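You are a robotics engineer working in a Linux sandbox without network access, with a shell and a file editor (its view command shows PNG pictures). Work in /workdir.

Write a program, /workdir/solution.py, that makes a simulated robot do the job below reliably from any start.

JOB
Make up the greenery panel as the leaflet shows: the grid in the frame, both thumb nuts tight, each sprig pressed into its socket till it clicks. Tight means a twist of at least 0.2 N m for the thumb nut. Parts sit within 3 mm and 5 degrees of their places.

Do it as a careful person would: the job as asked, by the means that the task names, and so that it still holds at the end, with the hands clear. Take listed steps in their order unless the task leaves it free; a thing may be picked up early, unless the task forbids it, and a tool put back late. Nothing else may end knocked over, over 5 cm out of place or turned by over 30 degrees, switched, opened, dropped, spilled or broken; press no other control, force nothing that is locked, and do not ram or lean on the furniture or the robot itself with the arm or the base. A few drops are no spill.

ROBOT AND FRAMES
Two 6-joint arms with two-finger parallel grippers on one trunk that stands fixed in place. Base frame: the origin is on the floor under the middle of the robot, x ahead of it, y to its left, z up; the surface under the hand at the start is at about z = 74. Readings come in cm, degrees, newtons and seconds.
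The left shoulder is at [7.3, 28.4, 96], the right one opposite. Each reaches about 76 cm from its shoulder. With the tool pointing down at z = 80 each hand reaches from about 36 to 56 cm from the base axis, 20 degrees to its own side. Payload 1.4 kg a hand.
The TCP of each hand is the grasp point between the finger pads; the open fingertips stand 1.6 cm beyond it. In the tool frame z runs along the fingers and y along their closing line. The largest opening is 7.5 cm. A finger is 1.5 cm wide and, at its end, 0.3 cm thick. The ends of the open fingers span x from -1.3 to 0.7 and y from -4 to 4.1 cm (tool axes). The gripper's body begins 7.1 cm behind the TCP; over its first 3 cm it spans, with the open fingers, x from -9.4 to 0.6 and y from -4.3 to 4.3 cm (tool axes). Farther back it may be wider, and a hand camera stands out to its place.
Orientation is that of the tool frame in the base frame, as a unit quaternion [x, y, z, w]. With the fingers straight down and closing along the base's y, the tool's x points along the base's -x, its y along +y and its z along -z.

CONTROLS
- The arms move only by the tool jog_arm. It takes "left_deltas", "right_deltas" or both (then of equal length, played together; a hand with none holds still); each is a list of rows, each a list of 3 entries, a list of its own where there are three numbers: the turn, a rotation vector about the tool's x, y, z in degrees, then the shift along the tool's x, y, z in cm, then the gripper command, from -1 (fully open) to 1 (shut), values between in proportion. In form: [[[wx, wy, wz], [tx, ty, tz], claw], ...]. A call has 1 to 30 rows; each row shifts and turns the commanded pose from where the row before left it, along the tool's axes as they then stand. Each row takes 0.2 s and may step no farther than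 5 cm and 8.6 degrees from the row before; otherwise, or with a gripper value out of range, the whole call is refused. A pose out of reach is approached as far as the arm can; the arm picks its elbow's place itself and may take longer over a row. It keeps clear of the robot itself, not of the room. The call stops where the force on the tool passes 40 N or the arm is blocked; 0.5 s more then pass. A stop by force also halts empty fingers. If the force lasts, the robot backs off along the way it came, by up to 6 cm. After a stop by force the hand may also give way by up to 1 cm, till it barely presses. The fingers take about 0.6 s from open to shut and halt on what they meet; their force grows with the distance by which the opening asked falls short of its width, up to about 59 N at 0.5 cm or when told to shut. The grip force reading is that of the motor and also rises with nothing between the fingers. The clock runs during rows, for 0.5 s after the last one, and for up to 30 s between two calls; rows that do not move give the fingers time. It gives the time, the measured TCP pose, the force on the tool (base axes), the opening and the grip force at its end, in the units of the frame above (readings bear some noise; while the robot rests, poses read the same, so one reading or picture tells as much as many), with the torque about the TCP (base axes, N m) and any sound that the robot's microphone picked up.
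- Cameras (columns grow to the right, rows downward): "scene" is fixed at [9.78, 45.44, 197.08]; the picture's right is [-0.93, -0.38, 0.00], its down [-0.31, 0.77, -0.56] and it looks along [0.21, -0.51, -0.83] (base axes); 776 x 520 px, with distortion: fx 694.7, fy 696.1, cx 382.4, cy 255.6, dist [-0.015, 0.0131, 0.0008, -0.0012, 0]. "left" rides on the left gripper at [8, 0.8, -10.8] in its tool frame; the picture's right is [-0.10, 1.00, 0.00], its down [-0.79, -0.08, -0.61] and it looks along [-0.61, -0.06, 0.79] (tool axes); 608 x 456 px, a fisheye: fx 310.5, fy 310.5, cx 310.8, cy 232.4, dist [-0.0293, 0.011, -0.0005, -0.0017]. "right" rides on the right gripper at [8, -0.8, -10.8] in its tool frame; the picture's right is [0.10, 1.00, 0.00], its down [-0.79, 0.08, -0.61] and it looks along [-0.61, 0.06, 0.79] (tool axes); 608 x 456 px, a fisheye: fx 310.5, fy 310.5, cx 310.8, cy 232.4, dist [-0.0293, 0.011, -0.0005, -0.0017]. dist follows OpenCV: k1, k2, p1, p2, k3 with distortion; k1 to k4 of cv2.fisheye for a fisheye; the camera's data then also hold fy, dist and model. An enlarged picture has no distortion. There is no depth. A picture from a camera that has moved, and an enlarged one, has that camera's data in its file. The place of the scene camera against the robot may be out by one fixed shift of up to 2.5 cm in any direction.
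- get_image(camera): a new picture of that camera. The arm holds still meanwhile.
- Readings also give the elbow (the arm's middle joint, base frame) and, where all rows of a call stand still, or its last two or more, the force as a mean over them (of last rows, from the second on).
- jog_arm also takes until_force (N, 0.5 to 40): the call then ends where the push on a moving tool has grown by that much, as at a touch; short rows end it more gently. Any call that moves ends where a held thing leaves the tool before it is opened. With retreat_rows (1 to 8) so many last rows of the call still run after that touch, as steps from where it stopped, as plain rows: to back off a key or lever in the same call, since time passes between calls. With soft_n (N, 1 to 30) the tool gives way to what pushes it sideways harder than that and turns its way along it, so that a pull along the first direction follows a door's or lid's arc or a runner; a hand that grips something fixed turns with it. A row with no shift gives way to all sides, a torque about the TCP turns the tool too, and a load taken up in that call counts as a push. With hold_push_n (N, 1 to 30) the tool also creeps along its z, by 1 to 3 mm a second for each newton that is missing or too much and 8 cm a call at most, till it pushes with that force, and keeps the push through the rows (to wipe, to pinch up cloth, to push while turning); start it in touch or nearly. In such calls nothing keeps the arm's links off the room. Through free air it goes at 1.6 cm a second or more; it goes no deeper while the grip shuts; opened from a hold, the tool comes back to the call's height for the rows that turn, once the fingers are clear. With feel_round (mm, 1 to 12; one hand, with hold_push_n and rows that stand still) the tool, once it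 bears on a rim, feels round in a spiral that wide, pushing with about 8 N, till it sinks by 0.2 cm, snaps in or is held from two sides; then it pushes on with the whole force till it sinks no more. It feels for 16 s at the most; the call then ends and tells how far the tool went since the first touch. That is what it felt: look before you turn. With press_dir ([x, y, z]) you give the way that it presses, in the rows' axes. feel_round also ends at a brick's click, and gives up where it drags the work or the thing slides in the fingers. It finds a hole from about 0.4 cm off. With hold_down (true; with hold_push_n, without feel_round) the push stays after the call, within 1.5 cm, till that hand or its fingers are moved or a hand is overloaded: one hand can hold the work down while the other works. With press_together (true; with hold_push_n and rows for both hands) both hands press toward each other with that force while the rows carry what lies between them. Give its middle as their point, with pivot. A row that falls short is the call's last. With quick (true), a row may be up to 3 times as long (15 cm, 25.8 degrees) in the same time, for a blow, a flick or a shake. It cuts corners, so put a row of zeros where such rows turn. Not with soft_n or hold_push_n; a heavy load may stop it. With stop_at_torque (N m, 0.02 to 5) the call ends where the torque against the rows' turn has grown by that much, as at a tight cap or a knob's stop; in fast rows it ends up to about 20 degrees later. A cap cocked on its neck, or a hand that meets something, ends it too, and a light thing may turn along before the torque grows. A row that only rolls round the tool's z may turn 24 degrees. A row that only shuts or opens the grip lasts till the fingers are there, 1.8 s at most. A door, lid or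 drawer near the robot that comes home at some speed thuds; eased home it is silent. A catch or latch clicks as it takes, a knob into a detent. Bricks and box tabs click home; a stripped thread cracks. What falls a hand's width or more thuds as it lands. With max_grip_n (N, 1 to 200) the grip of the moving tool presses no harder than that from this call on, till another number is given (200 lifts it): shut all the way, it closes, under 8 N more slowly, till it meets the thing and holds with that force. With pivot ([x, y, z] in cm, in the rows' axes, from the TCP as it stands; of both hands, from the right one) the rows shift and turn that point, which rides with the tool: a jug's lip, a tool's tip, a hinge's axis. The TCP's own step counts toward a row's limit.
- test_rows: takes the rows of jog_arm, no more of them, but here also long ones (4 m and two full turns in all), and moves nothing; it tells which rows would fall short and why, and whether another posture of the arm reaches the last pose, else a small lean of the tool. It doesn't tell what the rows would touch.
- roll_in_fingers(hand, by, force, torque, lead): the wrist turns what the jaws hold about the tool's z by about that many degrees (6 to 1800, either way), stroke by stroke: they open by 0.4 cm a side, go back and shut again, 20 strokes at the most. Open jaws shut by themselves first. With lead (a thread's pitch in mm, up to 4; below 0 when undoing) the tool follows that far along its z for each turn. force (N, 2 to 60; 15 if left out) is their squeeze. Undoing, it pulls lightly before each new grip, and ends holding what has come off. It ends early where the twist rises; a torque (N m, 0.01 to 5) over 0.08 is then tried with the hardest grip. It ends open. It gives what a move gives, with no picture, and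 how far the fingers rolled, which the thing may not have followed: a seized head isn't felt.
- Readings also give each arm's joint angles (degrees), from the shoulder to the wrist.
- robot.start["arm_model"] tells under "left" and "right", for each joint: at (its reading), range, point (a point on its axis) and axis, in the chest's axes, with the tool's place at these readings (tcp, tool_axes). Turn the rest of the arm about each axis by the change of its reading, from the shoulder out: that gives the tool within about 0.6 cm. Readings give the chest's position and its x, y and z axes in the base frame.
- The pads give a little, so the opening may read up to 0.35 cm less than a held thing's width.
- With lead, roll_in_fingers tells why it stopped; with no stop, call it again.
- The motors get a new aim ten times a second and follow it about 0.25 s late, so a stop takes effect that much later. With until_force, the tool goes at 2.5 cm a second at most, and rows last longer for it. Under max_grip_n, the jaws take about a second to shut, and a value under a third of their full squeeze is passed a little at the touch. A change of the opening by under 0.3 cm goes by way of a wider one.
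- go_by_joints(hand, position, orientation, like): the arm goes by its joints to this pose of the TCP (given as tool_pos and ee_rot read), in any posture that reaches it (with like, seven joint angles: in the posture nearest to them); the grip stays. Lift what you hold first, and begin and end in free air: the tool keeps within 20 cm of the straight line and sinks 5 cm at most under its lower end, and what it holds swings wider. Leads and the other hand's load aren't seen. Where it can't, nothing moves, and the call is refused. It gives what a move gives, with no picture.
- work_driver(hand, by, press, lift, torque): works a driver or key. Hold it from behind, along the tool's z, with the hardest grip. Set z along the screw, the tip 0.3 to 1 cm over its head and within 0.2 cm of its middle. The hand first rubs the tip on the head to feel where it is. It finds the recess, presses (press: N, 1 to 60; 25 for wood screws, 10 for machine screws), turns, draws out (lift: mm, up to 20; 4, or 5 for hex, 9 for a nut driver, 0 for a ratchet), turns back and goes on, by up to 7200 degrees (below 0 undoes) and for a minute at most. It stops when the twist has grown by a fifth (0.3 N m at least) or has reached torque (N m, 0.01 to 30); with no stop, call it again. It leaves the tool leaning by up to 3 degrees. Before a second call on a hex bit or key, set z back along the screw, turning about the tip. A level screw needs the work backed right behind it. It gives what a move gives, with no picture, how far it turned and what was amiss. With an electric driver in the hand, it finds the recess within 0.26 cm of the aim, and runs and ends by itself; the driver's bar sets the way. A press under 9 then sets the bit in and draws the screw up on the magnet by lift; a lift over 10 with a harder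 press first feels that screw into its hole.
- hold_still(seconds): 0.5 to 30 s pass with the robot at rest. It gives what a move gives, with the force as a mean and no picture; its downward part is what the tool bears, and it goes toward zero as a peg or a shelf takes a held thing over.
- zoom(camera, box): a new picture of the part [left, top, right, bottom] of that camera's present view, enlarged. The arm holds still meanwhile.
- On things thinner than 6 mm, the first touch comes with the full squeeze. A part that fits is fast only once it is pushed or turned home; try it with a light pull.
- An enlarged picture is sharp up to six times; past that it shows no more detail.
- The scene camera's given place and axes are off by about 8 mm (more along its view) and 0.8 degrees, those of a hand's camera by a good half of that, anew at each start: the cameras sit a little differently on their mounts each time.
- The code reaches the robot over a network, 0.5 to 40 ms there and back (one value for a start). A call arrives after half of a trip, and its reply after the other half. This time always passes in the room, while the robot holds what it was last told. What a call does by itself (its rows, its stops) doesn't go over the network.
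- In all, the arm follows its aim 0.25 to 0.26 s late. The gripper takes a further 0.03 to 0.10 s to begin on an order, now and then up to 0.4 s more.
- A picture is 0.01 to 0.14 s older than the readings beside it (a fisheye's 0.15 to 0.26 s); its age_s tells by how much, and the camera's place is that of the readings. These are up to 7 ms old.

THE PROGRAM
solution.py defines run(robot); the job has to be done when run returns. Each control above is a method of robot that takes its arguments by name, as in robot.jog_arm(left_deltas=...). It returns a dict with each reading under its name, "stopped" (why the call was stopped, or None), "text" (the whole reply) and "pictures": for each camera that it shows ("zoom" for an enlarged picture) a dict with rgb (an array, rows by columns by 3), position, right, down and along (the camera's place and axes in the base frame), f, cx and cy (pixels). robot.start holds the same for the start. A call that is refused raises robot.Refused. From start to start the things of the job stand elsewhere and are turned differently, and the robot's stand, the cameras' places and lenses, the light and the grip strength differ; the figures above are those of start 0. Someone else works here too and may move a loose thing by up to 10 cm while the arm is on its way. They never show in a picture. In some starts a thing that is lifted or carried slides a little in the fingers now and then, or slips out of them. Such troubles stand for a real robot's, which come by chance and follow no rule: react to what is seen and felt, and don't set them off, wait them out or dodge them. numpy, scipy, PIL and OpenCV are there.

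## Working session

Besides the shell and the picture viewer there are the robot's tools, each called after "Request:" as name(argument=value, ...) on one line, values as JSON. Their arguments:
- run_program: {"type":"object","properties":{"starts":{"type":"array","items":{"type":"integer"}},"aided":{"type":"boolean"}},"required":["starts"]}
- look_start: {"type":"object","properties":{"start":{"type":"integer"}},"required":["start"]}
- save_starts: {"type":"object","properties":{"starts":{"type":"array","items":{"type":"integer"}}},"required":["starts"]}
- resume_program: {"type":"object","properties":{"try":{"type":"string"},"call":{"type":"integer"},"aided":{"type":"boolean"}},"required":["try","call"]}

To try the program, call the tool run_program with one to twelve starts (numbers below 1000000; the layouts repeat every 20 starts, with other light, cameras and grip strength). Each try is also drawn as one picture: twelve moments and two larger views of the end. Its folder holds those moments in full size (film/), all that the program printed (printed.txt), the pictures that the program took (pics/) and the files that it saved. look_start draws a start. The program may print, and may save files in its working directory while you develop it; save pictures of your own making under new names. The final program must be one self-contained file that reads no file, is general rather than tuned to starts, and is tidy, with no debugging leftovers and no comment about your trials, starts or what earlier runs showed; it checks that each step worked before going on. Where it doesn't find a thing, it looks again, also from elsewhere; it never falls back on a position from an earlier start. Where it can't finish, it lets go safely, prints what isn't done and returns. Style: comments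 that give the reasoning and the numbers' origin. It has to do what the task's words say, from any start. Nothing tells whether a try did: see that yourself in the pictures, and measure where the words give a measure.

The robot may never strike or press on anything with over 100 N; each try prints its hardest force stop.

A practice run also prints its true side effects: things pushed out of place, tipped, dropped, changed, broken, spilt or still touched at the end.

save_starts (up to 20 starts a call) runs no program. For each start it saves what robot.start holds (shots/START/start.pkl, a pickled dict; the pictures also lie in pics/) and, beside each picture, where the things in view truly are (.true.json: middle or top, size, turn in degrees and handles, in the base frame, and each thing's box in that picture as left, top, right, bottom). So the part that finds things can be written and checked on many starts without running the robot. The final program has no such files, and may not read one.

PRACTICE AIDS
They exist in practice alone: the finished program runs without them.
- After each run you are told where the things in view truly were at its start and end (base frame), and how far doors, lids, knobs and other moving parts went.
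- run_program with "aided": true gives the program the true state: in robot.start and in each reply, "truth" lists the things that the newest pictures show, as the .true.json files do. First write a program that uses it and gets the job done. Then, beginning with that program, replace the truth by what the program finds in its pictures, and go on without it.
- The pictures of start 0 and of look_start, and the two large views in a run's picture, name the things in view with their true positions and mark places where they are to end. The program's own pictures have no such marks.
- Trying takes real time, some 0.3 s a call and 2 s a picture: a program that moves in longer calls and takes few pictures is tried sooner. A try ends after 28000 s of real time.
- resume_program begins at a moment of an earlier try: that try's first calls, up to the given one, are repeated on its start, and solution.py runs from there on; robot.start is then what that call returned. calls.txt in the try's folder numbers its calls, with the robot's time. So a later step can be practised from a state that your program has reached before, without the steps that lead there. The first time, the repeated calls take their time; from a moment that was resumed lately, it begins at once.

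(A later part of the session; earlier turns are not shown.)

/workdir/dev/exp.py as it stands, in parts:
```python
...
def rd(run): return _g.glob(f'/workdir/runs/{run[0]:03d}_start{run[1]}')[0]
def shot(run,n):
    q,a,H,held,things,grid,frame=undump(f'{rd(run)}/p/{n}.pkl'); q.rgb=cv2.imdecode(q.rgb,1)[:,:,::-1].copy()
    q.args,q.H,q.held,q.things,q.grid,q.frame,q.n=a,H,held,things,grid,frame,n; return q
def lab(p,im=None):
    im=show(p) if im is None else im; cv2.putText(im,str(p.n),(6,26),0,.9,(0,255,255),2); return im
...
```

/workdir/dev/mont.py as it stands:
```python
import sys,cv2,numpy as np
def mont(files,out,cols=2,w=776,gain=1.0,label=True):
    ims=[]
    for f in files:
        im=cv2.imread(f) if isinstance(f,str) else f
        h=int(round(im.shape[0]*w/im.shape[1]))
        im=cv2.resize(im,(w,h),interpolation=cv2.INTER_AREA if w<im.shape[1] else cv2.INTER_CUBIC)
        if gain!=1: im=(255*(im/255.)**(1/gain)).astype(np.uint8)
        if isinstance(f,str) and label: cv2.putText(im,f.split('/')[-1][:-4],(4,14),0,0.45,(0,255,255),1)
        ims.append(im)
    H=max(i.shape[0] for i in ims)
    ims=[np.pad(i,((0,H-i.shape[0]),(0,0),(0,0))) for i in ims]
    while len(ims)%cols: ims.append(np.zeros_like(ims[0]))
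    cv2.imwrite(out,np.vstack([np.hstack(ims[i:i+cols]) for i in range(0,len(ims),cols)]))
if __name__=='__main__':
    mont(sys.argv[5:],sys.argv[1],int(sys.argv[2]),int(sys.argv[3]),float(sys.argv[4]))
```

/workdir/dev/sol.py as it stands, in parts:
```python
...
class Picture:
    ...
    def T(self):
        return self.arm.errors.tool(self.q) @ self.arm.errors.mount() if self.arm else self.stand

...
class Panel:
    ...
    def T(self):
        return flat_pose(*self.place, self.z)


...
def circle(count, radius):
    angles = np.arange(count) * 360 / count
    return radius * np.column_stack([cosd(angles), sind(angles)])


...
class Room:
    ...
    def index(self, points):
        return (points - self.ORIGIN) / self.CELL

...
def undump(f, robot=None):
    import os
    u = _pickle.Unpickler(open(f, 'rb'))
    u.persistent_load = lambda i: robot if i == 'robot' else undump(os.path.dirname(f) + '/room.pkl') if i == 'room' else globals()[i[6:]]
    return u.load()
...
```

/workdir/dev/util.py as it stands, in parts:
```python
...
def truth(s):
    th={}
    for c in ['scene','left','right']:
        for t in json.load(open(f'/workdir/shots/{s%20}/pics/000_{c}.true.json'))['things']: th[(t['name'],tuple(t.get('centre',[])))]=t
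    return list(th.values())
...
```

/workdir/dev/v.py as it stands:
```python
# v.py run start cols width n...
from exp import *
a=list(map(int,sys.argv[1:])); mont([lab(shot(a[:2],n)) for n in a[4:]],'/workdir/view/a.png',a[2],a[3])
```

```bash
cd /workdir; cat src/40_pic.py src/50_fit.py
```

```text
# ---------------------------------------------------------------------------
# Pictures and colours
# ---------------------------------------------------------------------------

def log_colour(rgb):
    """log(R/G), log(B/G) and log brightness; shade changes only the last of them."""
    logs = np.log(rgb + 4.0)       # the 4 calms the grain of nearly black pixels
    return np.stack([logs[..., 0] - logs[..., 1], logs[..., 2] - logs[..., 1], logs[..., 1]], -1)


def table_colour(rgb):
    """The table is the bluest large thing in view; its colour takes out a camera's cast."""
    colours = log_colour(cv2.GaussianBlur(rgb.astype(np.float32), (0, 0), 1.0)).reshape(-1, 3)
    colours = colours[(colours[:, 2] > 3.6) & (np.abs(colours[:, 1]) < 0.3)]
    blueness = colours[:, 1] - colours[:, 0]
    return np.median(colours[blueness > np.percentile(blueness, 97) - 0.12], 0)


def above(value, limit, width):
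    """A soft 'value > limit', from 0 to 1."""
    return np.clip(0.5 + (value - limit) / width, 0.0, 1.0)


def likeness(colours, name):
    """How much colours, taken relative to the table's, look like the named material (0 to 1).

    Typical (red, blue) values: hand and grid (0.16, -0.15), white flower and paper
    (0.16, -0.26), wood (0.38, -0.54), yellow grass and brass (0.35, -1.3), boxwood
    (-0.25, -0.9), purple (0.45, 0.5). The limits lie halfway between neighbours.
    """
    red, blue, light = np.moveaxis(colours, -1, 0)
    if name == "table":
        return above(blue - red, -0.17, 0.1) * above(0.2, np.hypot(red, blue), 0.06)
    if name == "hand":
        return above(0.14, np.hypot(red - 0.16, blue + 0.15), 0.1) * above(-0.1, light, 0.3)
    if name == "wood":
        return above(red, 0.26, 0.1) * above(-0.27, blue, 0.1) * above(blue, -0.85, 0.15)
    if name == "yellow":
        return above(-0.82, blue, 0.2) * above(red, 0.15, 0.1) * above(0.65, red, 0.1)
    if name == "boxwood":
        return above(-0.25, blue, 0.15) * above(0.29, np.abs(red + 0.26), 0.1)
    if name == "stem":             # light thrown back by wood moves it from (-0.2, -0.4) to (0.1, -1.0)
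        return above(-0.19, red + 0.45 * blue, 0.1) * above(0.2, red, 0.1)
    if name == "purple":
        return above(red + blue, 0.33, 0.2) * above(blue, -0.05, 0.1)
    if name == "white":
        return above(0.11, np.abs(red - 0.16), 0.06) * above(0.17, np.abs(blue + 0.31), 0.06)
    raise ValueError(name)


def sample(image, uv):
    """The image's values at pixel positions (... x 2), interpolated."""
    flat = np.clip(uv, -1e4, 1e4).reshape(-1, 2).astype(np.float32)
    count = len(flat)
    flat = np.pad(flat, ((0, 1000 - count % 1000), (0, 0))).reshape(-1, 1000, 2)
    values = cv2.remap(image, flat, None, cv2.INTER_LINEAR, borderMode=cv2.BORDER_REPLICATE)
    return values.reshape((-1,) + image.shape[2:])[:count].reshape(uv.shape[:-1] + image.shape[2:])


def finger_corners(side, gap):
    """Corners of one finger's plate in the tool frame: straight toward the camera, slanted behind."""
    outline = [(0.7, 1.6, 0.3), (-0.45, 1.6, 0.3), (-4.3, -3.0, 1.0), (-7.0, -6.5, 1.6), (0.7, -6.5, 2.3)]
    return np.array([(x, side * (gap / 2 + y), z) for x, z, thick in outline for y in (0, thick)])


HAND_BODY = lattice([-11.5, 0.9], [-5.0, 5.0], [-6.3, -10.5])


class Picture:
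    """A picture with its lens; T is the camera's pose as well as it is known."""

    def __init__(self, data, tint, arm=None):
        self.rgb, self.tint, self.arm = data["rgb"], tint, arm
        self.size = np.array(self.rgb.shape[1::-1])
        self.focal = np.array([data["f"], data.get("fy", data["f"])])
        self.centre = np.array([data["cx"], data["cy"]]) - 0.5    # given from the pixels' corners
        self.model, self.dist = data.get("model"), data.get("dist")
        axes = np.column_stack([data["right"], data["down"], data["along"]])
        self.stand = pose(Rotation.from_matrix(axes).as_matrix(), data["position"])
        if arm:
            self.q, self.gap = arm.q, arm.gap
        self.masks = {}

    @property
    def T(self):
        return self.arm.errors.tool(self.q) @ self.arm.errors.mount() if self.arm else self.stand

    def pixels(self, P):
        """Pixel positions of points given in the camera's axes."""
        k = self.dist
        if self.model == "fisheye":
            r = np.hypot(P[..., 0], P[..., 1]) + 1e-9
            theta = np.arctan2(r, P[..., 2])
            xy = P[..., :2] * (theta * self.fisheye_gain(theta) / r)[..., None]
        else:
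            xy = P[..., :2] / np.maximum(P[..., 2:], 1e-2)
            if self.model:
                x, y = xy[..., 0], xy[..., 1]
                r2 = np.minimum(x * x + y * y, 1.0)
                gain = 1 + r2 * (k[0] + r2 * (k[1] + r2 * k[4]))
                xy = np.stack([x * gain + 2 * k[2] * x * y + k[3] * (r2 + 2 * x * x),
                               y * gain + k[2] * (r2 + 2 * y * y) + 2 * k[3] * x * y], -1)
        return xy * self.focal + self.centre

    def fisheye_gain(self, theta):
        k, t2 = self.dist, np.minimum(theta, 1.4) ** 2
        return 1 + t2 * (k[0] + t2 * (k[1] + t2 * (k[2] + t2 * k[3])))

    def rays(self, uv):
        """Unit lines of sight, in the camera's axes, through pixel positions."""
        xy = (np.asarray(uv, float) - self.centre) / self.focal
        if self.model == "fisheye":
            r = theta = norm(xy)[..., None] + 1e-9
            for _ in range(5):
                theta = r / self.fisheye_gain(theta)
            return np.concatenate([xy / r * np.sin(theta), np.cos(theta)], -1)
        ray = np.concatenate([xy, np.ones_like(xy[..., :1])], -1)
        for _ in range(3 if self.model else 0):
            ray[..., :2] += xy - (self.pixels(ray) - self.centre) / self.focal
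        return unit(ray)

    def project(self, points):
        return self.pixels(apply(inv(self.T), points))

    def on_plane(self, uv, z):
        T = self.T
        ray = self.rays(uv) @ T[:3, :3].T
        return T[:3, 3] + ray * ((z - T[2, 3]) / ray[..., 2:])

    @cached_property
    def smooth(self):
        return cv2.GaussianBlur(self.rgb.astype(np.float32), (0, 0), 0.8 if self.model else 1.3)

    @cached_property
    def colours(self):
        return (log_colour(self.smooth) - self.tint).astype(np.float32)

    def mask(self, name):
        if name not in self.masks:
            self.masks[name] = likeness(self.colours, name).astype(np.float32)
        return self.masks[name]

    @cached_property
    def clear(self):
        """1 where the picture shows the room, 0 at its border and on the camera's own hand."""
        clear = np.zeros(self.size[::-1], np.uint8)
        clear[2:-2, 2:-2] = 1
        if self.model == "fisheye":      # its corners are black
            clear &= cv2.circle(np.zeros_like(clear), tuple(self.centre.astype(int).tolist()), 332, 1, -1)
        if self.arm:
            to_camera = inv(self.arm.errors.mount())
            for corners in (finger_corners(1, self.gap), finger_corners(-1, self.gap), HAND_BODY):
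                for triangle in itertools.combinations(apply(to_camera, corners), 3):
                    rim = np.linspace(triangle, np.roll(triangle, -1, 0), 4, False, axis=1).reshape(-1, 3)
                    cv2.fillPoly(clear, [np.clip(self.pixels(rim), -3e4, 3e4).astype(np.int32)], 0)
        return clear.astype(np.float32)

    def sees(self, uv):
        return sample(self.clear, uv) > 0.99


# ---------------------------------------------------------------------------
# Fitting the parts' outlines to pictures
# ---------------------------------------------------------------------------
# A shape has outline(eye): points on its visible edges as seen from eye, with the direction
# of the edge and the outward side at each; and contrast(points, inner, outer): how much the
# colours on the two sides of an edge look like its own at those points. Its swell is how much
# larger or smaller it may look all round, which must not be taken for nearer or farther.

def straight(a, b, outward, spacing, trim=0.0):
    """Outline rows (point, direction, outward) along the line from a to b."""
    a, b = np.asarray(a, float), np.asarray(b, float)
    length, along = norm(b - a), unit(b - a)
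    steps = np.linspace(trim, length - trim, max(2, round((length - 2 * trim) / spacing)))
    return np.array([(a + t * along, along, outward) for t in steps])


def arc(centre, radius, toward, span, count):
    """Outline rows on a level circle, within span degrees of the direction toward."""
    outward = about(2, np.linspace(-span, span, count)) @ unit(np.multiply(toward, [1, 1, 0]))
    return np.stack([centre + radius * outward, np.cross(UP, outward), outward], 1)


def flanks(eye, foot, top, radius, spacing):
    """Outline rows on both sides of a cylinder."""
    side = unit(np.cross(np.subtract(top, foot), eye - foot))
    return np.concatenate([straight(foot + radius * s, top + radius * s, s, spacing) for s in (side, -side)])


def post(eye, foot, top, radius):
    """Outline rows all round an upright cylinder."""
    foot, top = np.asarray(foot, float), np.asarray(top, float)
    return np.concatenate([arc(top, radius, (top - eye) * np.sign(eye[2] - top[2]), 80, 18),
                           arc(foot, radius, (eye - foot) * np.sign(eye[2] - foot[2]), 80, 18),
                           flanks(eye, foot + 0.1 * UP, top - 0.1 * UP, radius, 0.1)])


def find_edges(pic, shape, T, reach):
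    """Search across a shape's outline (at pose T in the camera's axes) for its true edges.

    Returns the outline points that were found, for each the normal of the plane through the
    camera and the edge, and the number of points that were in view.
    """
    rows = shape.outline(inv(T)[:3, 3])
    points = apply(T, rows[:, 0])
    across = unit(np.cross(points, rows[:, 1] @ T[:3, :3].T))
    across *= np.sign(np.sum(across * (rows[:, 2] @ T[:3, :3].T), 1))[:, None]
    # Samples lie half a blur width apart; the two sides' colours are read four samples off.
    step = np.median(norm(points)) / pic.focal[0] * (0.5 if pic.model else 1.2)
    half = int(max(reach / step, 3)) + 4
    offsets = np.arange(-half, half + 1) * step
    uv = pic.pixels(points[:, None] + across[:, None] * offsets[:, None])
    rgb = sample(pic.smooth, uv)
    colours = log_colour(rgb) - pic.tint
    slope = norm(rgb[:, 5:-3] - rgb[:, 3:-5])
    in_view = pic.sees(uv) | isinstance(shape, Fingers)
    fitting = shape.contrast(rows[:, 0], colours[:, :-8], colours[:, 8:]) * in_view[:, :-8] * in_view[:, 8:]
    peak = (slope[:, 1:-1] >= slope[:, :-2]) & (slope[:, 1:-1] > slope[:, 2:])
    merit = peak * (fitting * slope)[:, 1:-1] * (1 - 0.5 * (offsets[5:-5] / offsets[-5]) ** 2)
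    n, best = np.arange(len(rows)), merit.argmax(1) + 1
    found = (merit.max(1) > 0) & (fitting[n, best] > 0.5)
    before, at, after = slope[n, best - 1], slope[n, best], slope[n, best + 1]
    offset = offsets[best + 4] + 0.5 * step * (before - after) / np.minimum(before - 2 * at + after, -1e-6)
    sight = unit(points + across * offset[:, None])
    normals = unit(across - sight * np.sum(across * sight, 1)[:, None])
    return rows[found, 0], normals[found], int(np.sum(in_view[:, half - 4] & in_view[:, half + 4]))


class Fit:
    """The pose place(x) that lays a shape's outline on its edges in the pictures.

    x is held near 0 within spread. reaches are the search widths, round by round. The pose is
    in the frame in which the cameras are given (the room if they are left out). support is
    the share of the visible outline that lies on edges, count the number of such points.
    """

    def __init__(self, pics, shape, place, spread, reaches, cameras=None):
        views = [inv(T) for T in cameras or [pic.T for pic in pics]]
        spread = np.asarray(spread, float)
        x = np.zeros(len(spread) + 1)      # in units of spread; the last is the swell
        for reach in reaches:
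            found = [find_edges(pic, shape, view @ place(x[:-1] * spread), reach) for pic, view in zip(pics, views)]
            distance = np.mean([norm((view @ place(x[:-1] * spread))[:3, 3]) for view in views])
            scale = reach / 5 / distance

            def misses(y):
                T, swell = place(y[:-1] * spread), y[-1] * shape.swell
                return np.concatenate([np.sum(unit(apply(view @ T, points) + swell * normals) * normals, 1)
                                       for view, (points, normals, _) in zip(views, found)]) / scale

            for _ in range(4):     # Gauss-Newton steps in which stray edges count for little
                miss = misses(x)
                slopes = np.column_stack([(misses(x + d) - miss) / 1e-4 for d in np.eye(len(x)) * 1e-4])
                weighted = slopes.T / (1 + miss ** 2) / 10     # about 10 neighbours share one error
                x = x - np.linalg.solve(weighted @ slopes + np.eye(len(x)), weighted @ miss + x)
        self.x, self.T = x[:-1] * spread, place(x[:-1] * spread)
        self.covariance = np.linalg.inv(weighted @ slopes + np.eye(len(x)))[:-1, :-1] * np.outer(spread, spread)
        self.count = int(np.sum(np.abs(misses(x)) < 2))
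        self.support = self.count / max(1, sum(seen for _, _, seen in found))


def fit_near(pics, shape, guess, turn, level, height, reaches):
    """A fit round a guess that may be tilted and turned by turn (two angles), and shifted by level and height."""
    return Fit(pics, shape, lambda x: pose(guess[:3, :3] @ rot(x[:3]), guess[:3, 3] + x[3:]),
               [turn[0], turn[0], turn[1], level, level, height], reaches)


class Fingers:
    """The outline of the open fingers' last 2.5 cm, in the tool frame."""
    swell = 0.0
    TIP = np.array([0.7, 0.0, 1.6])     # midway between the corners nearest the camera
    # Each edge: its ends, with y counted from the pad, and its outward side.
    EDGES = [((0.7, 0.33, 1.3), (0.7, 0.78, -1.1), (0, 1, 0)), ((0.7, 0.1, 1.62), (0.7, 0.2, 1.62), (0.8, 0, 0.6)),
             ((0.6, 0, 1.51), (-0.3, 0, 1.45), (0, -1, 0)), ((-0.42, 0, 1.33), (-2.0, 0, -0.62), (0, -1, 0))]

    def __init__(self, gap):
        rows = np.concatenate([straight(a, b, out, 0.2) for a, b, out in self.EDGES])
        rows[:, 0, 1] += gap / 2
        self.rows = np.concatenate([rows, rows * [1, -1, 1]])

    def outline(self, eye):
        return self.rows

    @staticmethod
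    def contrast(points, inner, outer):
        return (likeness(inner, "hand") * above(norm(outer - inner), 0.18, 0.1)
                * above(outer[..., 2], inner[..., 2], 0.2))


def find_mount(hand, pics):
    """The camera's true pose in the tool frame, from where the fingers show in its pictures."""
    fingers, mount = Fingers(pics[0].gap), nominal_mount(hand)
    grey = np.mean([pic.mask("hand") for pic in pics], 0)     # the background changes, the fingers stay
    sideways = np.arange(-1.4, 1.41, 0.07)                    # three times the mount's usual error
    shifts = lattice(sideways, sideways, np.arange(-1.8, 1.81, 0.3)) @ mount[:3, :3].T
    inner, outer = (sample(grey, pics[0].pixels(apply(inv(mount), shifts[:, None] + fingers.rows[:, 0]
                                                      + d * fingers.rows[:, 2]))) for d in (-0.12, 0.12))
    tip = fingers.TIP + shifts[(inner - outer).mean(1).argmax()]
    fit = Fit(pics, fingers, lambda x: pose(about(2, x[3]), tip + x[:3]) @ shift(-fingers.TIP),
              [0.3] * 4, (0.2, 0.12, 0.08), [mount] * len(pics))
    return inv(fit.T) @ mount if fit.support > 0.4 else None


class Frame:
    """The wooden frame: its outline and that of its back board within the rim."""
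    swell = 0.0
    cue_height = 1.5

    @staticmethod
    def outline(eye):
        rows = []
        for axis, sign in itertools.product((0, 1), (1, -1)):
            out, along = np.eye(3)[axis] * sign, np.eye(3)[1 - axis]
            # A wall that faces the eye is seen down to its foot; otherwise its top edge shows.
            for half, z in ((FRAME_OUTER, 0.0 if eye @ out > FRAME_OUTER[axis] else FRAME_RIM),
                            (FRAME_INNER, FRAME_RIM if eye @ out > FRAME_INNER[axis] else FRAME_FLOOR)):
                middle, end = out * half[axis] + UP * z, along * half[1 - axis]
                edge = straight(middle - end, middle + end, out, 0.5, 0.6)
                if z == 0.0:       # a grey stop on the table hides the middle of each side's foot
                    edge = edge[np.abs(edge[:, 0] @ along) > 0.68 * half[1 - axis]]
                rows.append(edge)
        return np.concatenate(rows)

    @staticmethod
    def contrast(points, inner, outer):
        outside = np.any(np.abs(points[:, :2]) > np.add(FRAME_INNER, 0.5), 1)[:, None]
        brown_in, brown_out = (above(side[..., 0], 0.26, 0.1) for side in (inner, outer))
        lighter = inner[..., 2] - outer[..., 2]
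        return brown_in * np.where(outside, 1 - brown_out, brown_out * above(lighter, 0.1, 0.1))

    @staticmethod
    def cue(pic, uv):
        return sample(pic.mask("wood") - pic.mask("table"), uv)

    @staticmethod
    def pattern(xy):
        beyond = (np.abs(xy) - FRAME_OUTER).max(-1)
        return (beyond < 0) * np.where(beyond > -3, 1.0, 0.3) - (beyond > 0) * (beyond < 3)


class Studs:
    """The frame's two studs: bright steel against the wood."""
    swell = 0.03

    @staticmethod
    def outline(eye):
        return np.concatenate([post(eye, (x, 0, FRAME_FLOOR), (x, 0, STUD_TOP - 0.05), STUD_RADIUS)
                               for x in (STUD_X, -STUD_X)])

    @staticmethod
    def contrast(points, inner, outer):
        return above(outer[..., 0] - inner[..., 0], 0.06, 0.04) * above(inner[..., 2] - outer[..., 2], -0.6, 0.2)


def grid_bars():
    """The grid's long bars as outline rows on their middle lines, clear of the sockets."""
    (x, y), z, rows = GRID_BORDER, BAR / 2, []
    for side in (1, -1):
        inner = [((0, 0), (side * PITCH, 0)), ((side * PITCH, 0), (side * STUD_X, 0))]
        for k in (-PITCH, 0, PITCH):
            corners = [(k, 0), (k - PITCH / 2, side * ROW), (k + PITCH / 2, side * ROW)]
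            inner += itertools.combinations(corners, 2)
        border = [((-x, side * y), (x, side * y)), ((side * x, -y), (side * x, y))]
        for bars, trim in ((inner, 1.3), (border, 0.6)):
            rows += [straight((*a, z), (*b, z), unit([a[1] - b[1], b[0] - a[0], 0]), 0.7, trim) for a, b in bars]
    return np.concatenate(rows)


class Grid:
    """The lattice grid: both edges of its dark bars, and the far rims of its sockets and eyes."""
    swell = 0.02
    cue_height = BAR / 2
    BARS = grid_bars()

    @classmethod
    def outline(cls, eye):
        middle, along, side = cls.BARS.transpose(1, 0, 2)
        facing = np.sign(np.sum((eye - middle) * side, 1))[:, None]
        corner = (side - facing * UP) * BAR / 2
        rows = [np.stack([middle + s * corner, along, s * side], 1) for s in (1, -1)]
        tops = [((*xy, SOCKET_TOP), SOCKET_RADIUS) for xy in SOCKETS]
        tops += [((x, 0, EYE_TOP), EYE_RADIUS) for x in (STUD_X, -STUD_X)]
        return np.concatenate(rows + [arc(top, radius, top - eye, 90, 7) for top, radius in tops])

    @staticmethod
    def contrast(points, inner, outer):
        return above(outer[..., 2] - inner[..., 2], 0.25, 0.2)

    @staticmethod
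    def cue(pic, uv):
        light = sample(pic.colours, uv)[..., 2]
        return np.minimum(cv2.morphologyEx(light, cv2.MORPH_BLACKHAT, np.ones((7, 7))), 0.6)

    @classmethod
    def pattern(cls, xy):
        distance = norm(xy[..., None, :] - cls.BARS[:, 0, :2]).min(-1)
        ridge, near = np.exp(-(distance / 0.7) ** 2), distance < 2.5
        return (ridge - ridge[near].mean()) * near


class Socket:
    """One socket, about the middle of its top: dark against the wood, and its hole darker still."""
    swell = 0.02

    @staticmethod
    def outline(eye):
        return np.concatenate([post(eye, -SOCKET_TOP * UP, ZERO, SOCKET_RADIUS), arc(ZERO, 0.29, eye, 170, 30)])

    @staticmethod
    def contrast(points, inner, outer):
        return above(outer[..., 2] - inner[..., 2], 0.25, 0.2) * above(0.3, norm(inner[..., :2] - [0.14, -0.25]), 0.1)


class Nut:
    """A thumb nut's head, and as much of its neck as stands out from behind that."""
    swell = 0.01

    @staticmethod
    def outline(eye):
        neck = post(eye, -NUT.height * UP, -0.6 * UP, 0.76)
        sight = neck[:, None, 0] + np.linspace(-3, 3, 40)[:, None] * unit(eye)
        on_head = ((norm(sight[..., :2]) < 1.3) & (np.abs(sight[..., 2]) < 0.7)).any(1)
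        return np.concatenate([post(eye, -0.59 * UP, 0.59 * UP, 1.255), neck[~on_head]])

    @staticmethod
    def contrast(points, inner, outer):
        return above(outer[..., 1] - inner[..., 1], 0.25, 0.2) * above(inner[..., 0], 0.05, 0.1)


class Head:
    """A sprig's head, taken for a ball."""
    swell = 0.2

    def __init__(self, kind):
        self.kind = kind

    def outline(self, eye):
        return arc(ZERO, self.kind.radius, (1, 0, 0), 178.5, 120) @ swing(UP, eye).T

    def contrast(self, points, inner, outer):
        return likeness(inner, self.kind.colour) * (1 - likeness(outer, self.kind.colour))


class Stem:
    """A sprig's green stem."""
    swell = 0.02
    TIP = -WHITE.height * UP

    @classmethod
    def outline(cls, eye):
        return post(eye, cls.TIP, cls.TIP + STEM_LENGTH * UP, STEM_RADIUS)[18:]     # its top is in the collar

    @staticmethod
    def contrast(points, inner, outer):
        return likeness(inner, "stem") * (1 - likeness(outer, "stem"))


def match_from_above(pic, shape, z, near=None, within=6.0):
    """Rough pose of the frame or grid: its pattern is tried on the picture laid flat."""
    cell, half = 0.5, 42           # 21 cm from the middle holds either pattern at any turn
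    if near is None:               # everything that the arms can reach
        low, high, yaws = np.array([10.0, -70.0]), np.array([75.0, 70.0]), np.arange(0, 180, 4)
    else:
        low, high, yaws = near[:2, 3] - within, near[:2, 3] + within, yaw_of(near) + np.arange(-9, 10, 3)
    xs, ys = (np.arange(a - half * cell, b + half * cell, cell / 2) - cell / 4 for a, b in zip(low, high))
    xs, ys = xs[:len(xs) // 2 * 2], ys[:len(ys) // 2 * 2]
    uv = pic.project(lattice(xs, ys, [z + shape.cue_height])).reshape(len(xs), len(ys), 2)
    cue = cv2.resize(shape.cue(pic, uv) * pic.sees(uv), None, fx=0.5, fy=0.5, interpolation=cv2.INTER_AREA)
    span = np.arange(-half, half + 1)
    cells = lattice(span, span).reshape(len(span), len(span), 2)
    pattern = shape.pattern(cells * cell).astype(np.float32)
    best = (-np.inf, None)
    for yaw in yaws:
        turned = sample(pattern, (cells @ about(2, yaw)[:2, :2])[..., ::-1] + half)
        scores = cv2.matchTemplate(cue, turned, cv2.TM_CCORR)
        if scores.max() > best[0]:
            place = low + np.array(np.unravel_index(scores.argmax(), scores.shape)) * cell
            best = (scores.max(), flat_pose(*place, yaw, z))
    return best[1]


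def fit_panel(pic, shape, guess, reaches=(1.5, 1.0, 0.6, 0.35, 0.2)):
    """The frame's or grid's pose in one picture, or None if too little of it is made out."""
    fit = Fit([pic], shape, lambda x: nudge(guess, x), [3, 3, 3, 2, 2, 2], reaches)
    return fit if fit.count > 120 and fit.support > 0.55 else None
```

```bash
cd /workdir; sed -n 150,190p runs/019_start25/log.txt; cd dev; python3 v.py 19 25 4 450 342 343 347 352 356 357 361 366 370 371 374 375; cat util.py
```

```text
gap 4.1 [-0.24  0.    0.28]
  #317 zoom
 inhand 38 0.51 [ 0.    0.   -0.03 -0.   -0.01]
 inhand 31 0.82 [ 0.14 -0.11 -0.   -0.   -0.  ]
  #321 zoom
 inhand 37 0.5 [ 0.    0.    0.02 -0.    0.  ]
 inhand 30 0.79 [-0.03 -0.3  -0.    0.   -0.  ]
 socket 60 0.61 [-0.12 -0.06 -0.  ]
 sunk [ 0.    0.02 -0.69] [0.3, 0.3, 1.3]
 press [ 0.   -0.   -0.02] [-1.6, -1.7, 8.9] heard: snap
checkpoint 8 call 334
== yellow sprig 3 22.7 525.5
  #338 look
  #339 zoom
  #342 look
  #343 zoom
stem 0.1 0.16 [0.04 0.05 1.  ]
located yellow sprig [ 55.69 -37.82  77.82] [0. 0. 1.] 0.75
plan 1.0 right True [0.45 0.26 0.85]
  #347 zoom
take 0.16 [-0.03 -0.01 -0.  ]
  #352 look
  #353 zoom
  #356 look
  #357 zoom
stem -0.1 0.0 [0.04 0.05 1.  ]
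located yellow sprig [ 54.08 -37.76  77.69] [0. 0. 1.] 0.8
plan 1.35 right True [ 0.45 -0.26  0.85]
  #361 zoom
take 0.02 [-0.01  0.01 -0.  ]
  #366 look
  #367 zoom
  #370 look
  #371 zoom
plan 0.0 right True [ 0.47 -0.    0.88]
  #374 look
  #375 zoom
  STOP 376 stopped in row 28 (right hand): the force on the tool passed its limit at 40 N (the readings are from after the stop); the commanded pose is now the m
== yellow sprig 3 22.7 587.2
  STOP 377 stopped in row 2 (right hand): the force on the tool passed its limit at 40 N (the readings are from after the stop); the commanded pose is now the me
== yellow sprig 3 22.7 589.1
import json,pickle,glob,sys,time
from sol import *
import sol
from mont import mont
np.set_printoptions(precision=2,suppress=True,linewidth=190)
class FakeArm:
    def __init__(s,hand,q=None,gap=7.5): s.hand=hand; s.q=q; s.gap=gap; s.errors=ArmErrors(hand)
def rawpic(path):
    p=json.load(open(path[:-4]+'.json')); p['rgb']=cv2.imread(path)[:,:,::-1].copy(); return p
def loadpic(path,hand=None,gap=7.5,tint=None,arm=None):
    p=rawpic(path); name=path[:-4].split('_')[-1]
    if arm: hand=arm.hand
    hand=hand or (name if name in SIDE else None)
    if tint is None: tint=table_colour(rawpic(path.rsplit('/',1)[0]+f'/000_{hand or "scene"}.png')['rgb'])
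    if hand:
        arm=arm or FakeArm(hand); arm.gap=gap; arm.q=inverse(hand,Picture(p,tint).stand@inv(nominal_mount(hand)))
    return Picture(p,tint,arm)
def truth(s):
    th={}
    for c in ['scene','left','right']:
        for t in json.load(open(f'/workdir/shots/{s%20}/pics/000_{c}.true.json'))['things']: th[(t['name'],tuple(t.get('centre',[])))]=t
    return list(th.values())
def show(pic,g=0.7): return (255*(pic.rgb[:,:,::-1]/255.)**g).astype(np.uint8).copy()
def dots(im,uv,col=(0,0,255),r=1,k=1):
    for p in np.reshape(uv,(-1,2)):
        if np.all(np.abs(p)<5000): cv2.circle(im,tuple(np.round(((p+.5)*k-.5)*8).astype(int).tolist()),int(r*8),col,-1,cv2.LINE_AA,3)
    return im
def tri(pics,uvs):
    A=np.zeros((3,3));b=np.zeros(3)
    for p,uv in zip(pics,uvs):
        d=p.T[:3,:3]@p.rays(uv); M=np.eye(3)-np.outer(d,d); A+=M; b+=M@p.T[:3,3]
    return np.linalg.solve(A,b)
def plot(series,w=1500,h=260,title=''):
    Y=np.array(series,float); lo,hi=Y.min(),Y.max(); im=np.full((h,w,3),255,np.uint8)
    cols=[(0,0,220),(0,160,0),(220,0,0),(0,160,220),(200,0,200),(0,0,0)]
    for v in np.linspace(lo,hi,5):
        y=int(h-12-(v-lo)/(hi-lo+1e-9)*(h-24)); cv2.line(im,(0,y),(w,y),(220,220,220)); cv2.putText(im,f'{v:.2f}',(0,y),0,.4,(0,0,0))
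    for k,y in enumerate(Y):
        P=np.c_[np.linspace(45,w-5,len(y)),h-12-(y-lo)/(hi-lo+1e-9)*(h-24)].astype(np.int32); cv2.polylines(im,[P],False,cols[k%6],1,cv2.LINE_AA)
    cv2.putText(im,title,(60,14),0,.5,(0,0,0)); return im
```

View /workdir/view/a.png

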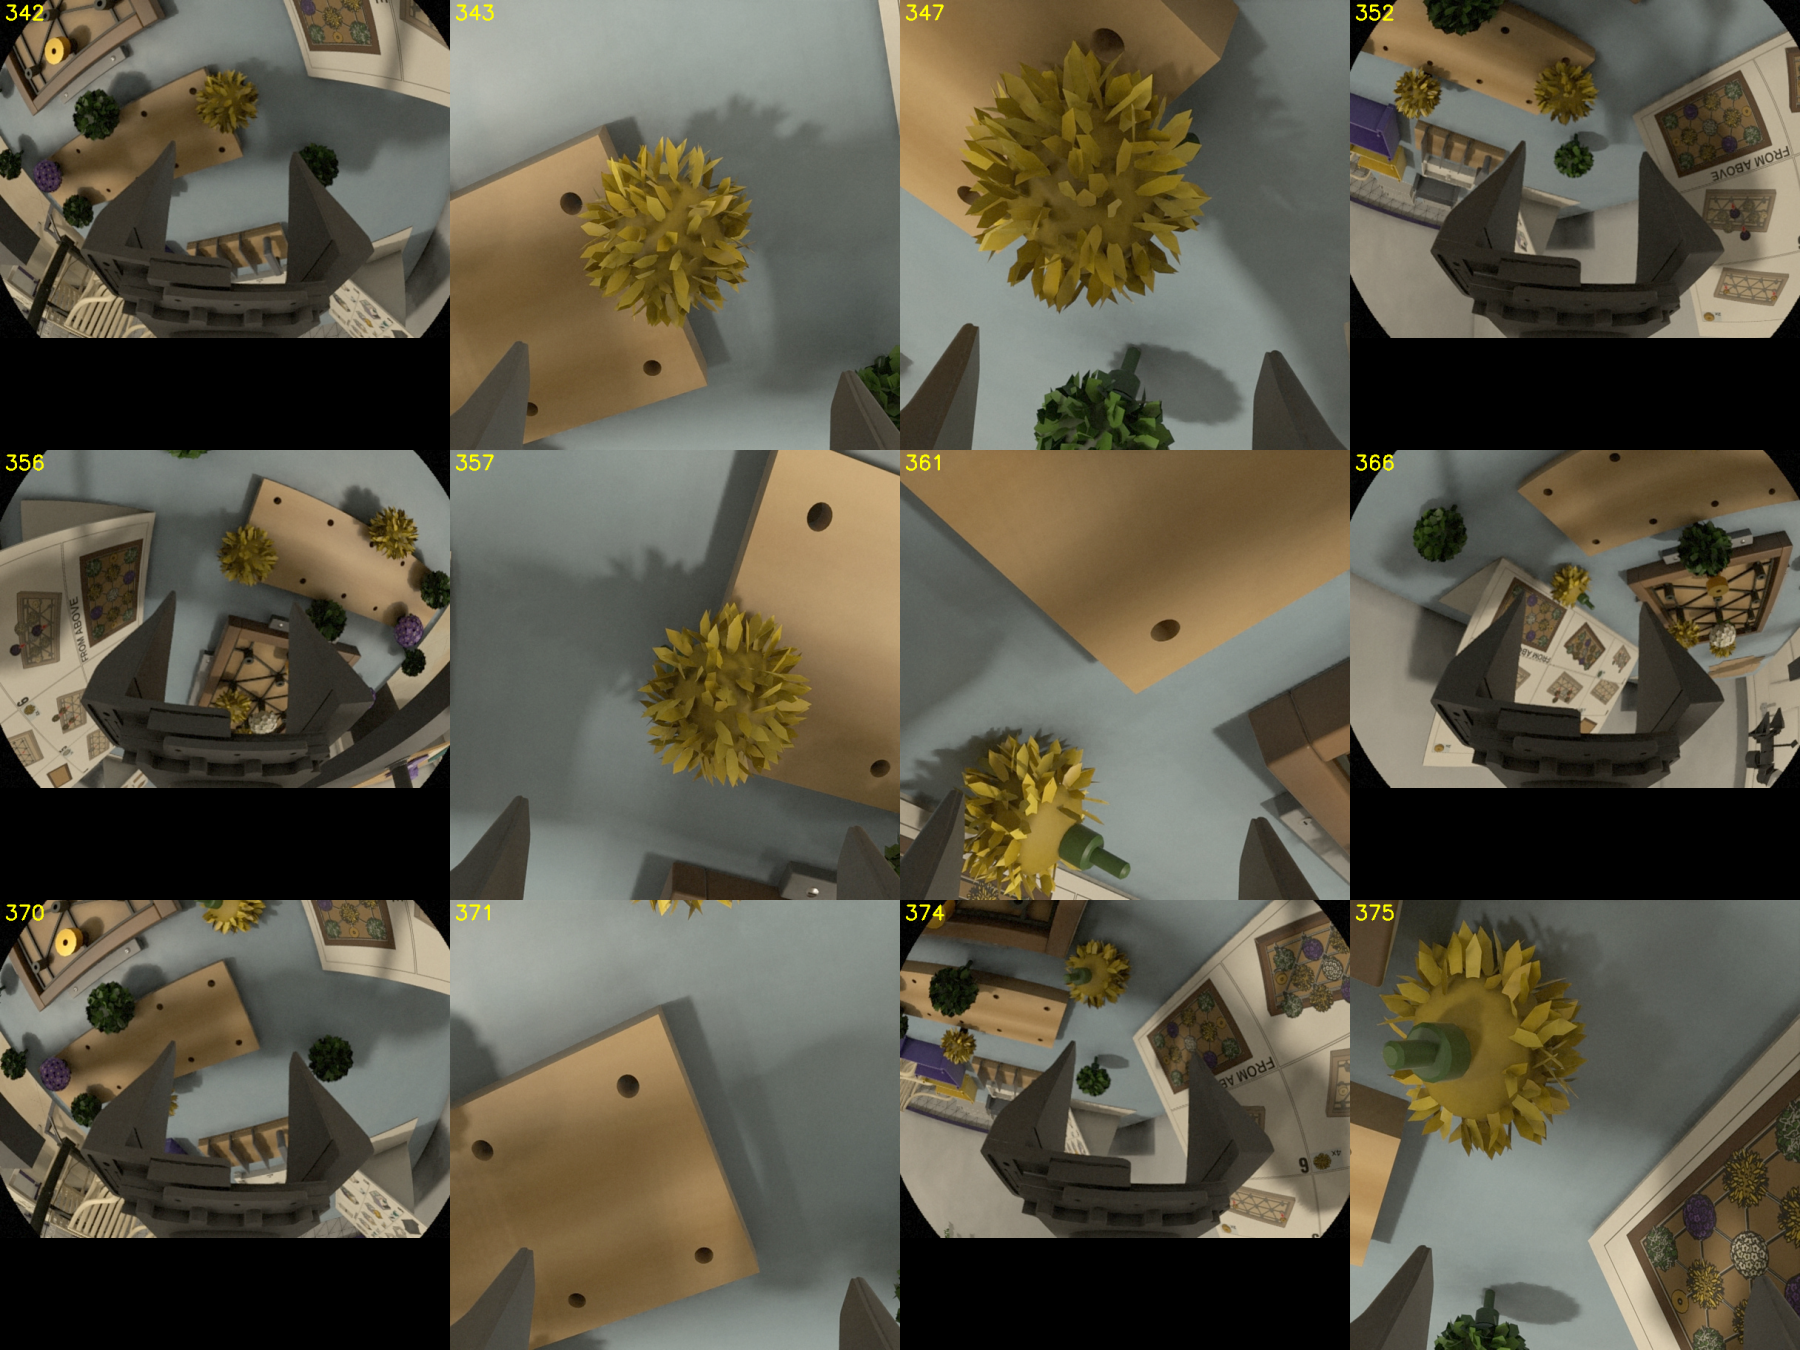

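View /workdir/runs/019_start25/film.png

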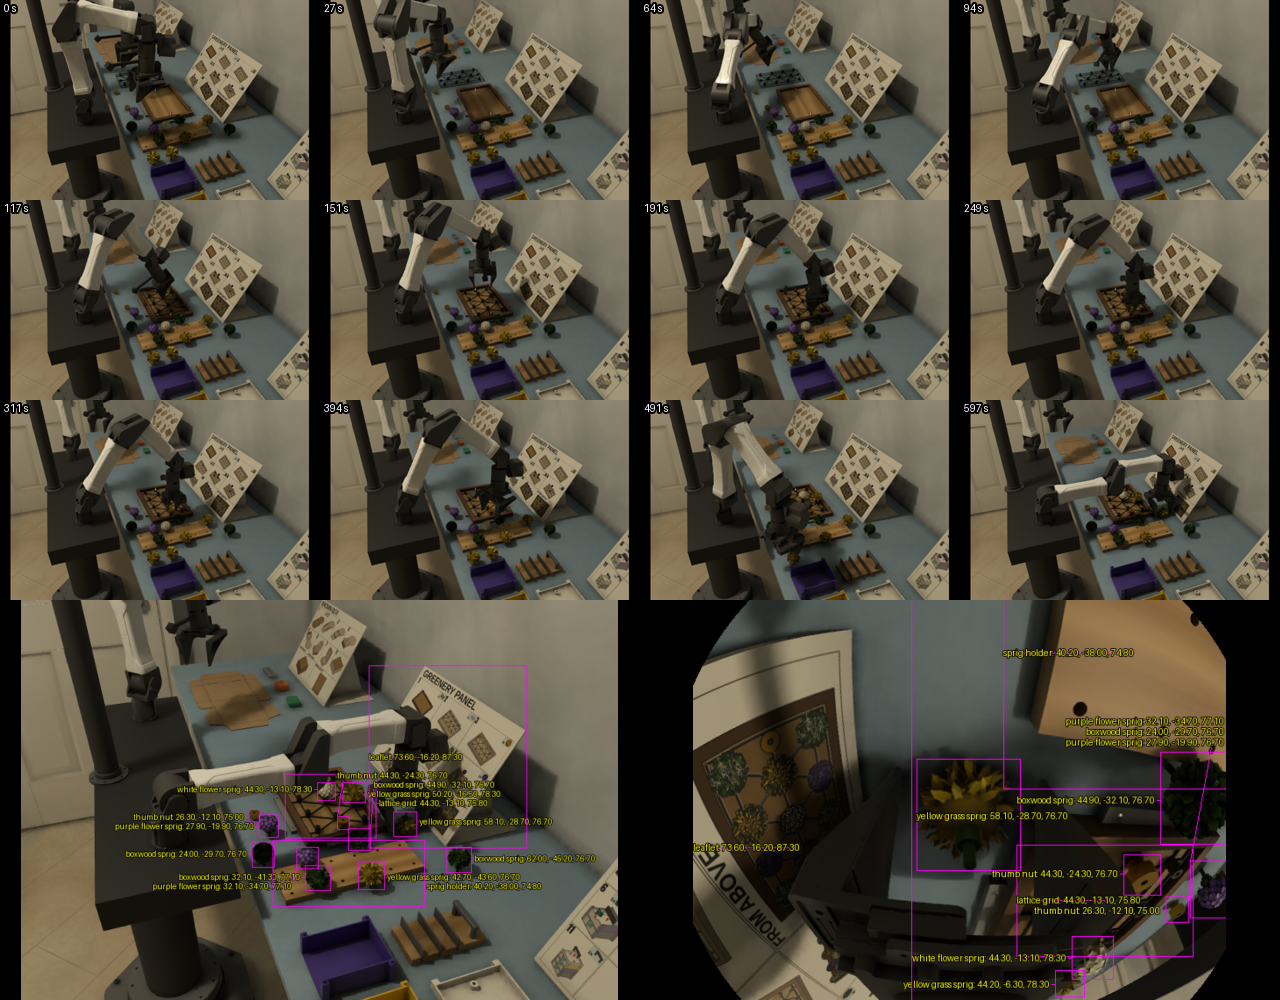

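```bash
cd /workdir; sed -n '372,383p' runs/019_start25/calls.txt | cut -c1-300; cd dev; cat > t8.py <<'E'
from exp import *
run=(19,25)
room=undump(rd(run)+'/room.pkl')
h=room.height
im=cv2.applyColorMap(np.clip(h*9+30*(h>0),0,255).astype(np.uint8),cv2.COLORMAP_TURBO)[::-1,::-1]
im=cv2.resize(im,None,fx=4,fy=4,interpolation=0)
def px(p): i=room.index(np.array(p)); return (int((349-i[1])*4),int((219-i[0])*4))
for t in truth(25):
    if 'centre' in t:
        cv2.circle(im,px(t['centre']),4,(255,255,255),-1)
        if 'sprig' not in t['name'] or 'holder' in t['name']: print({k:v for k,v in t.items() if k not in('box',)})
cv2.imwrite('/workdir/view/b.png',im)
for n in (338,342,347,352,356,361,366,370,374):
    p=shot(run,n); T=p.arm.T; print(n,T[:3,3],T[:3,2],p.arm.q,p.args)
mont([lab(shot(run,n)) for n in (338,339)],'/workdir/view/a.png',2,600)
E
python3 t8.py
```

```text
372 580.0 s jog_arm
373 580.8 s jog_arm
374 580.8 s get_image
375 580.9 s zoom
376 587.2 s jog_arm
377 589.1 s jog_arm
378 591.0 s jog_arm
379 592.5 s jog_arm
380 594.4 s jog_arm
381 596.0 s jog_arm
382 597.1 s jog_arm
{'name': 'lattice grid', 'centre': [40.8, 16.5, 74.9], 'size': [25.5, 16.1, 1.8], 'yaw': -1.0, 'tilt': 0, 'foot_top_z': [74.0, 75.8]}
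{'name': 'thumb nut', 'centre': [24.3, 3.8, 75.0], 'size': [2.5, 2.5, 2.0], 'yaw': 56.0, 'tilt': 0, 'foot_top_z': [74.0, 76.0]}
{'name': 'thumb nut', 'centre': [26.3, -12.1, 75.0], 'size': [2.5, 2.5, 2.0], 'yaw': -153.0, 'tilt': 0, 'foot_top_z': [74.0, 76.0]}
{'name': 'sprig holder', 'centre': [40.2, -38.0, 74.8], 'size': [9.6, 30.4, 1.6], 'yaw': -90.0, 'tilt': 0, 'foot_top_z': [74.0, 75.6]}
{'name': 'wall frame', 'centre': [44.2, -13.0, 75.3], 'size': [29.0, 19.6, 2.7], 'yaw': -90.0, 'tilt': 0, 'foot_top_z': [74.0, 76.7]}
338 [ 54.04 -39.48  85.17] [ 0.33  0.37 -0.87] [-14.7   42.56  75.59  44.5   62.8  -60.4 ] ()
342 [ 55.59 -39.73  84.32] [-0.01  0.01 -1.  ] [-14.58  56.63  51.25  69.93  89.44 105.02] ()
347 [ 56.5  -36.8   82.19] [ 0.03 -0.52 -0.85] [  0.1   66.23  38.84  68.9  120.74  56.47] (array([ 55.69, -37.82,  77.82]), 4.5)
352 [ 54.89 -35.72  84.62] [ 0.24 -0.44 -0.87] [ -0.62  42.78  76.66  41.15 114.81  55.98] ()
356 [ 54.96 -36.31  84.93] [ 0.    0.01 -1.  ] [  -1.2    51.7    59.04   66.17   89.12 -100.19] ()
361 [ 54.92 -38.99  82.37] [ 0.13  0.5  -0.85] [-15.35  65.81  39.12  73.17  58.24 -61.75] (array([ 54.08, -37.76,  77.69]), 4.5)
366 [ 52.   -38.96  84.33] [ 0.31  0.39 -0.87] [-15.07  39.92  81.99  42.69  61.89 -61.23] ()
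370 [ 53.67 -39.5   84.72] [ 0.   -0.01 -1.  ] [-14.79  48.85  64.69  63.06  89.86 105.47] ()
374 [ 59.35 -28.95  83.34] [ 0.17 -0.47 -0.87] [  7.33  62.39  42.85  64.03 118.26  76.68] ()
```

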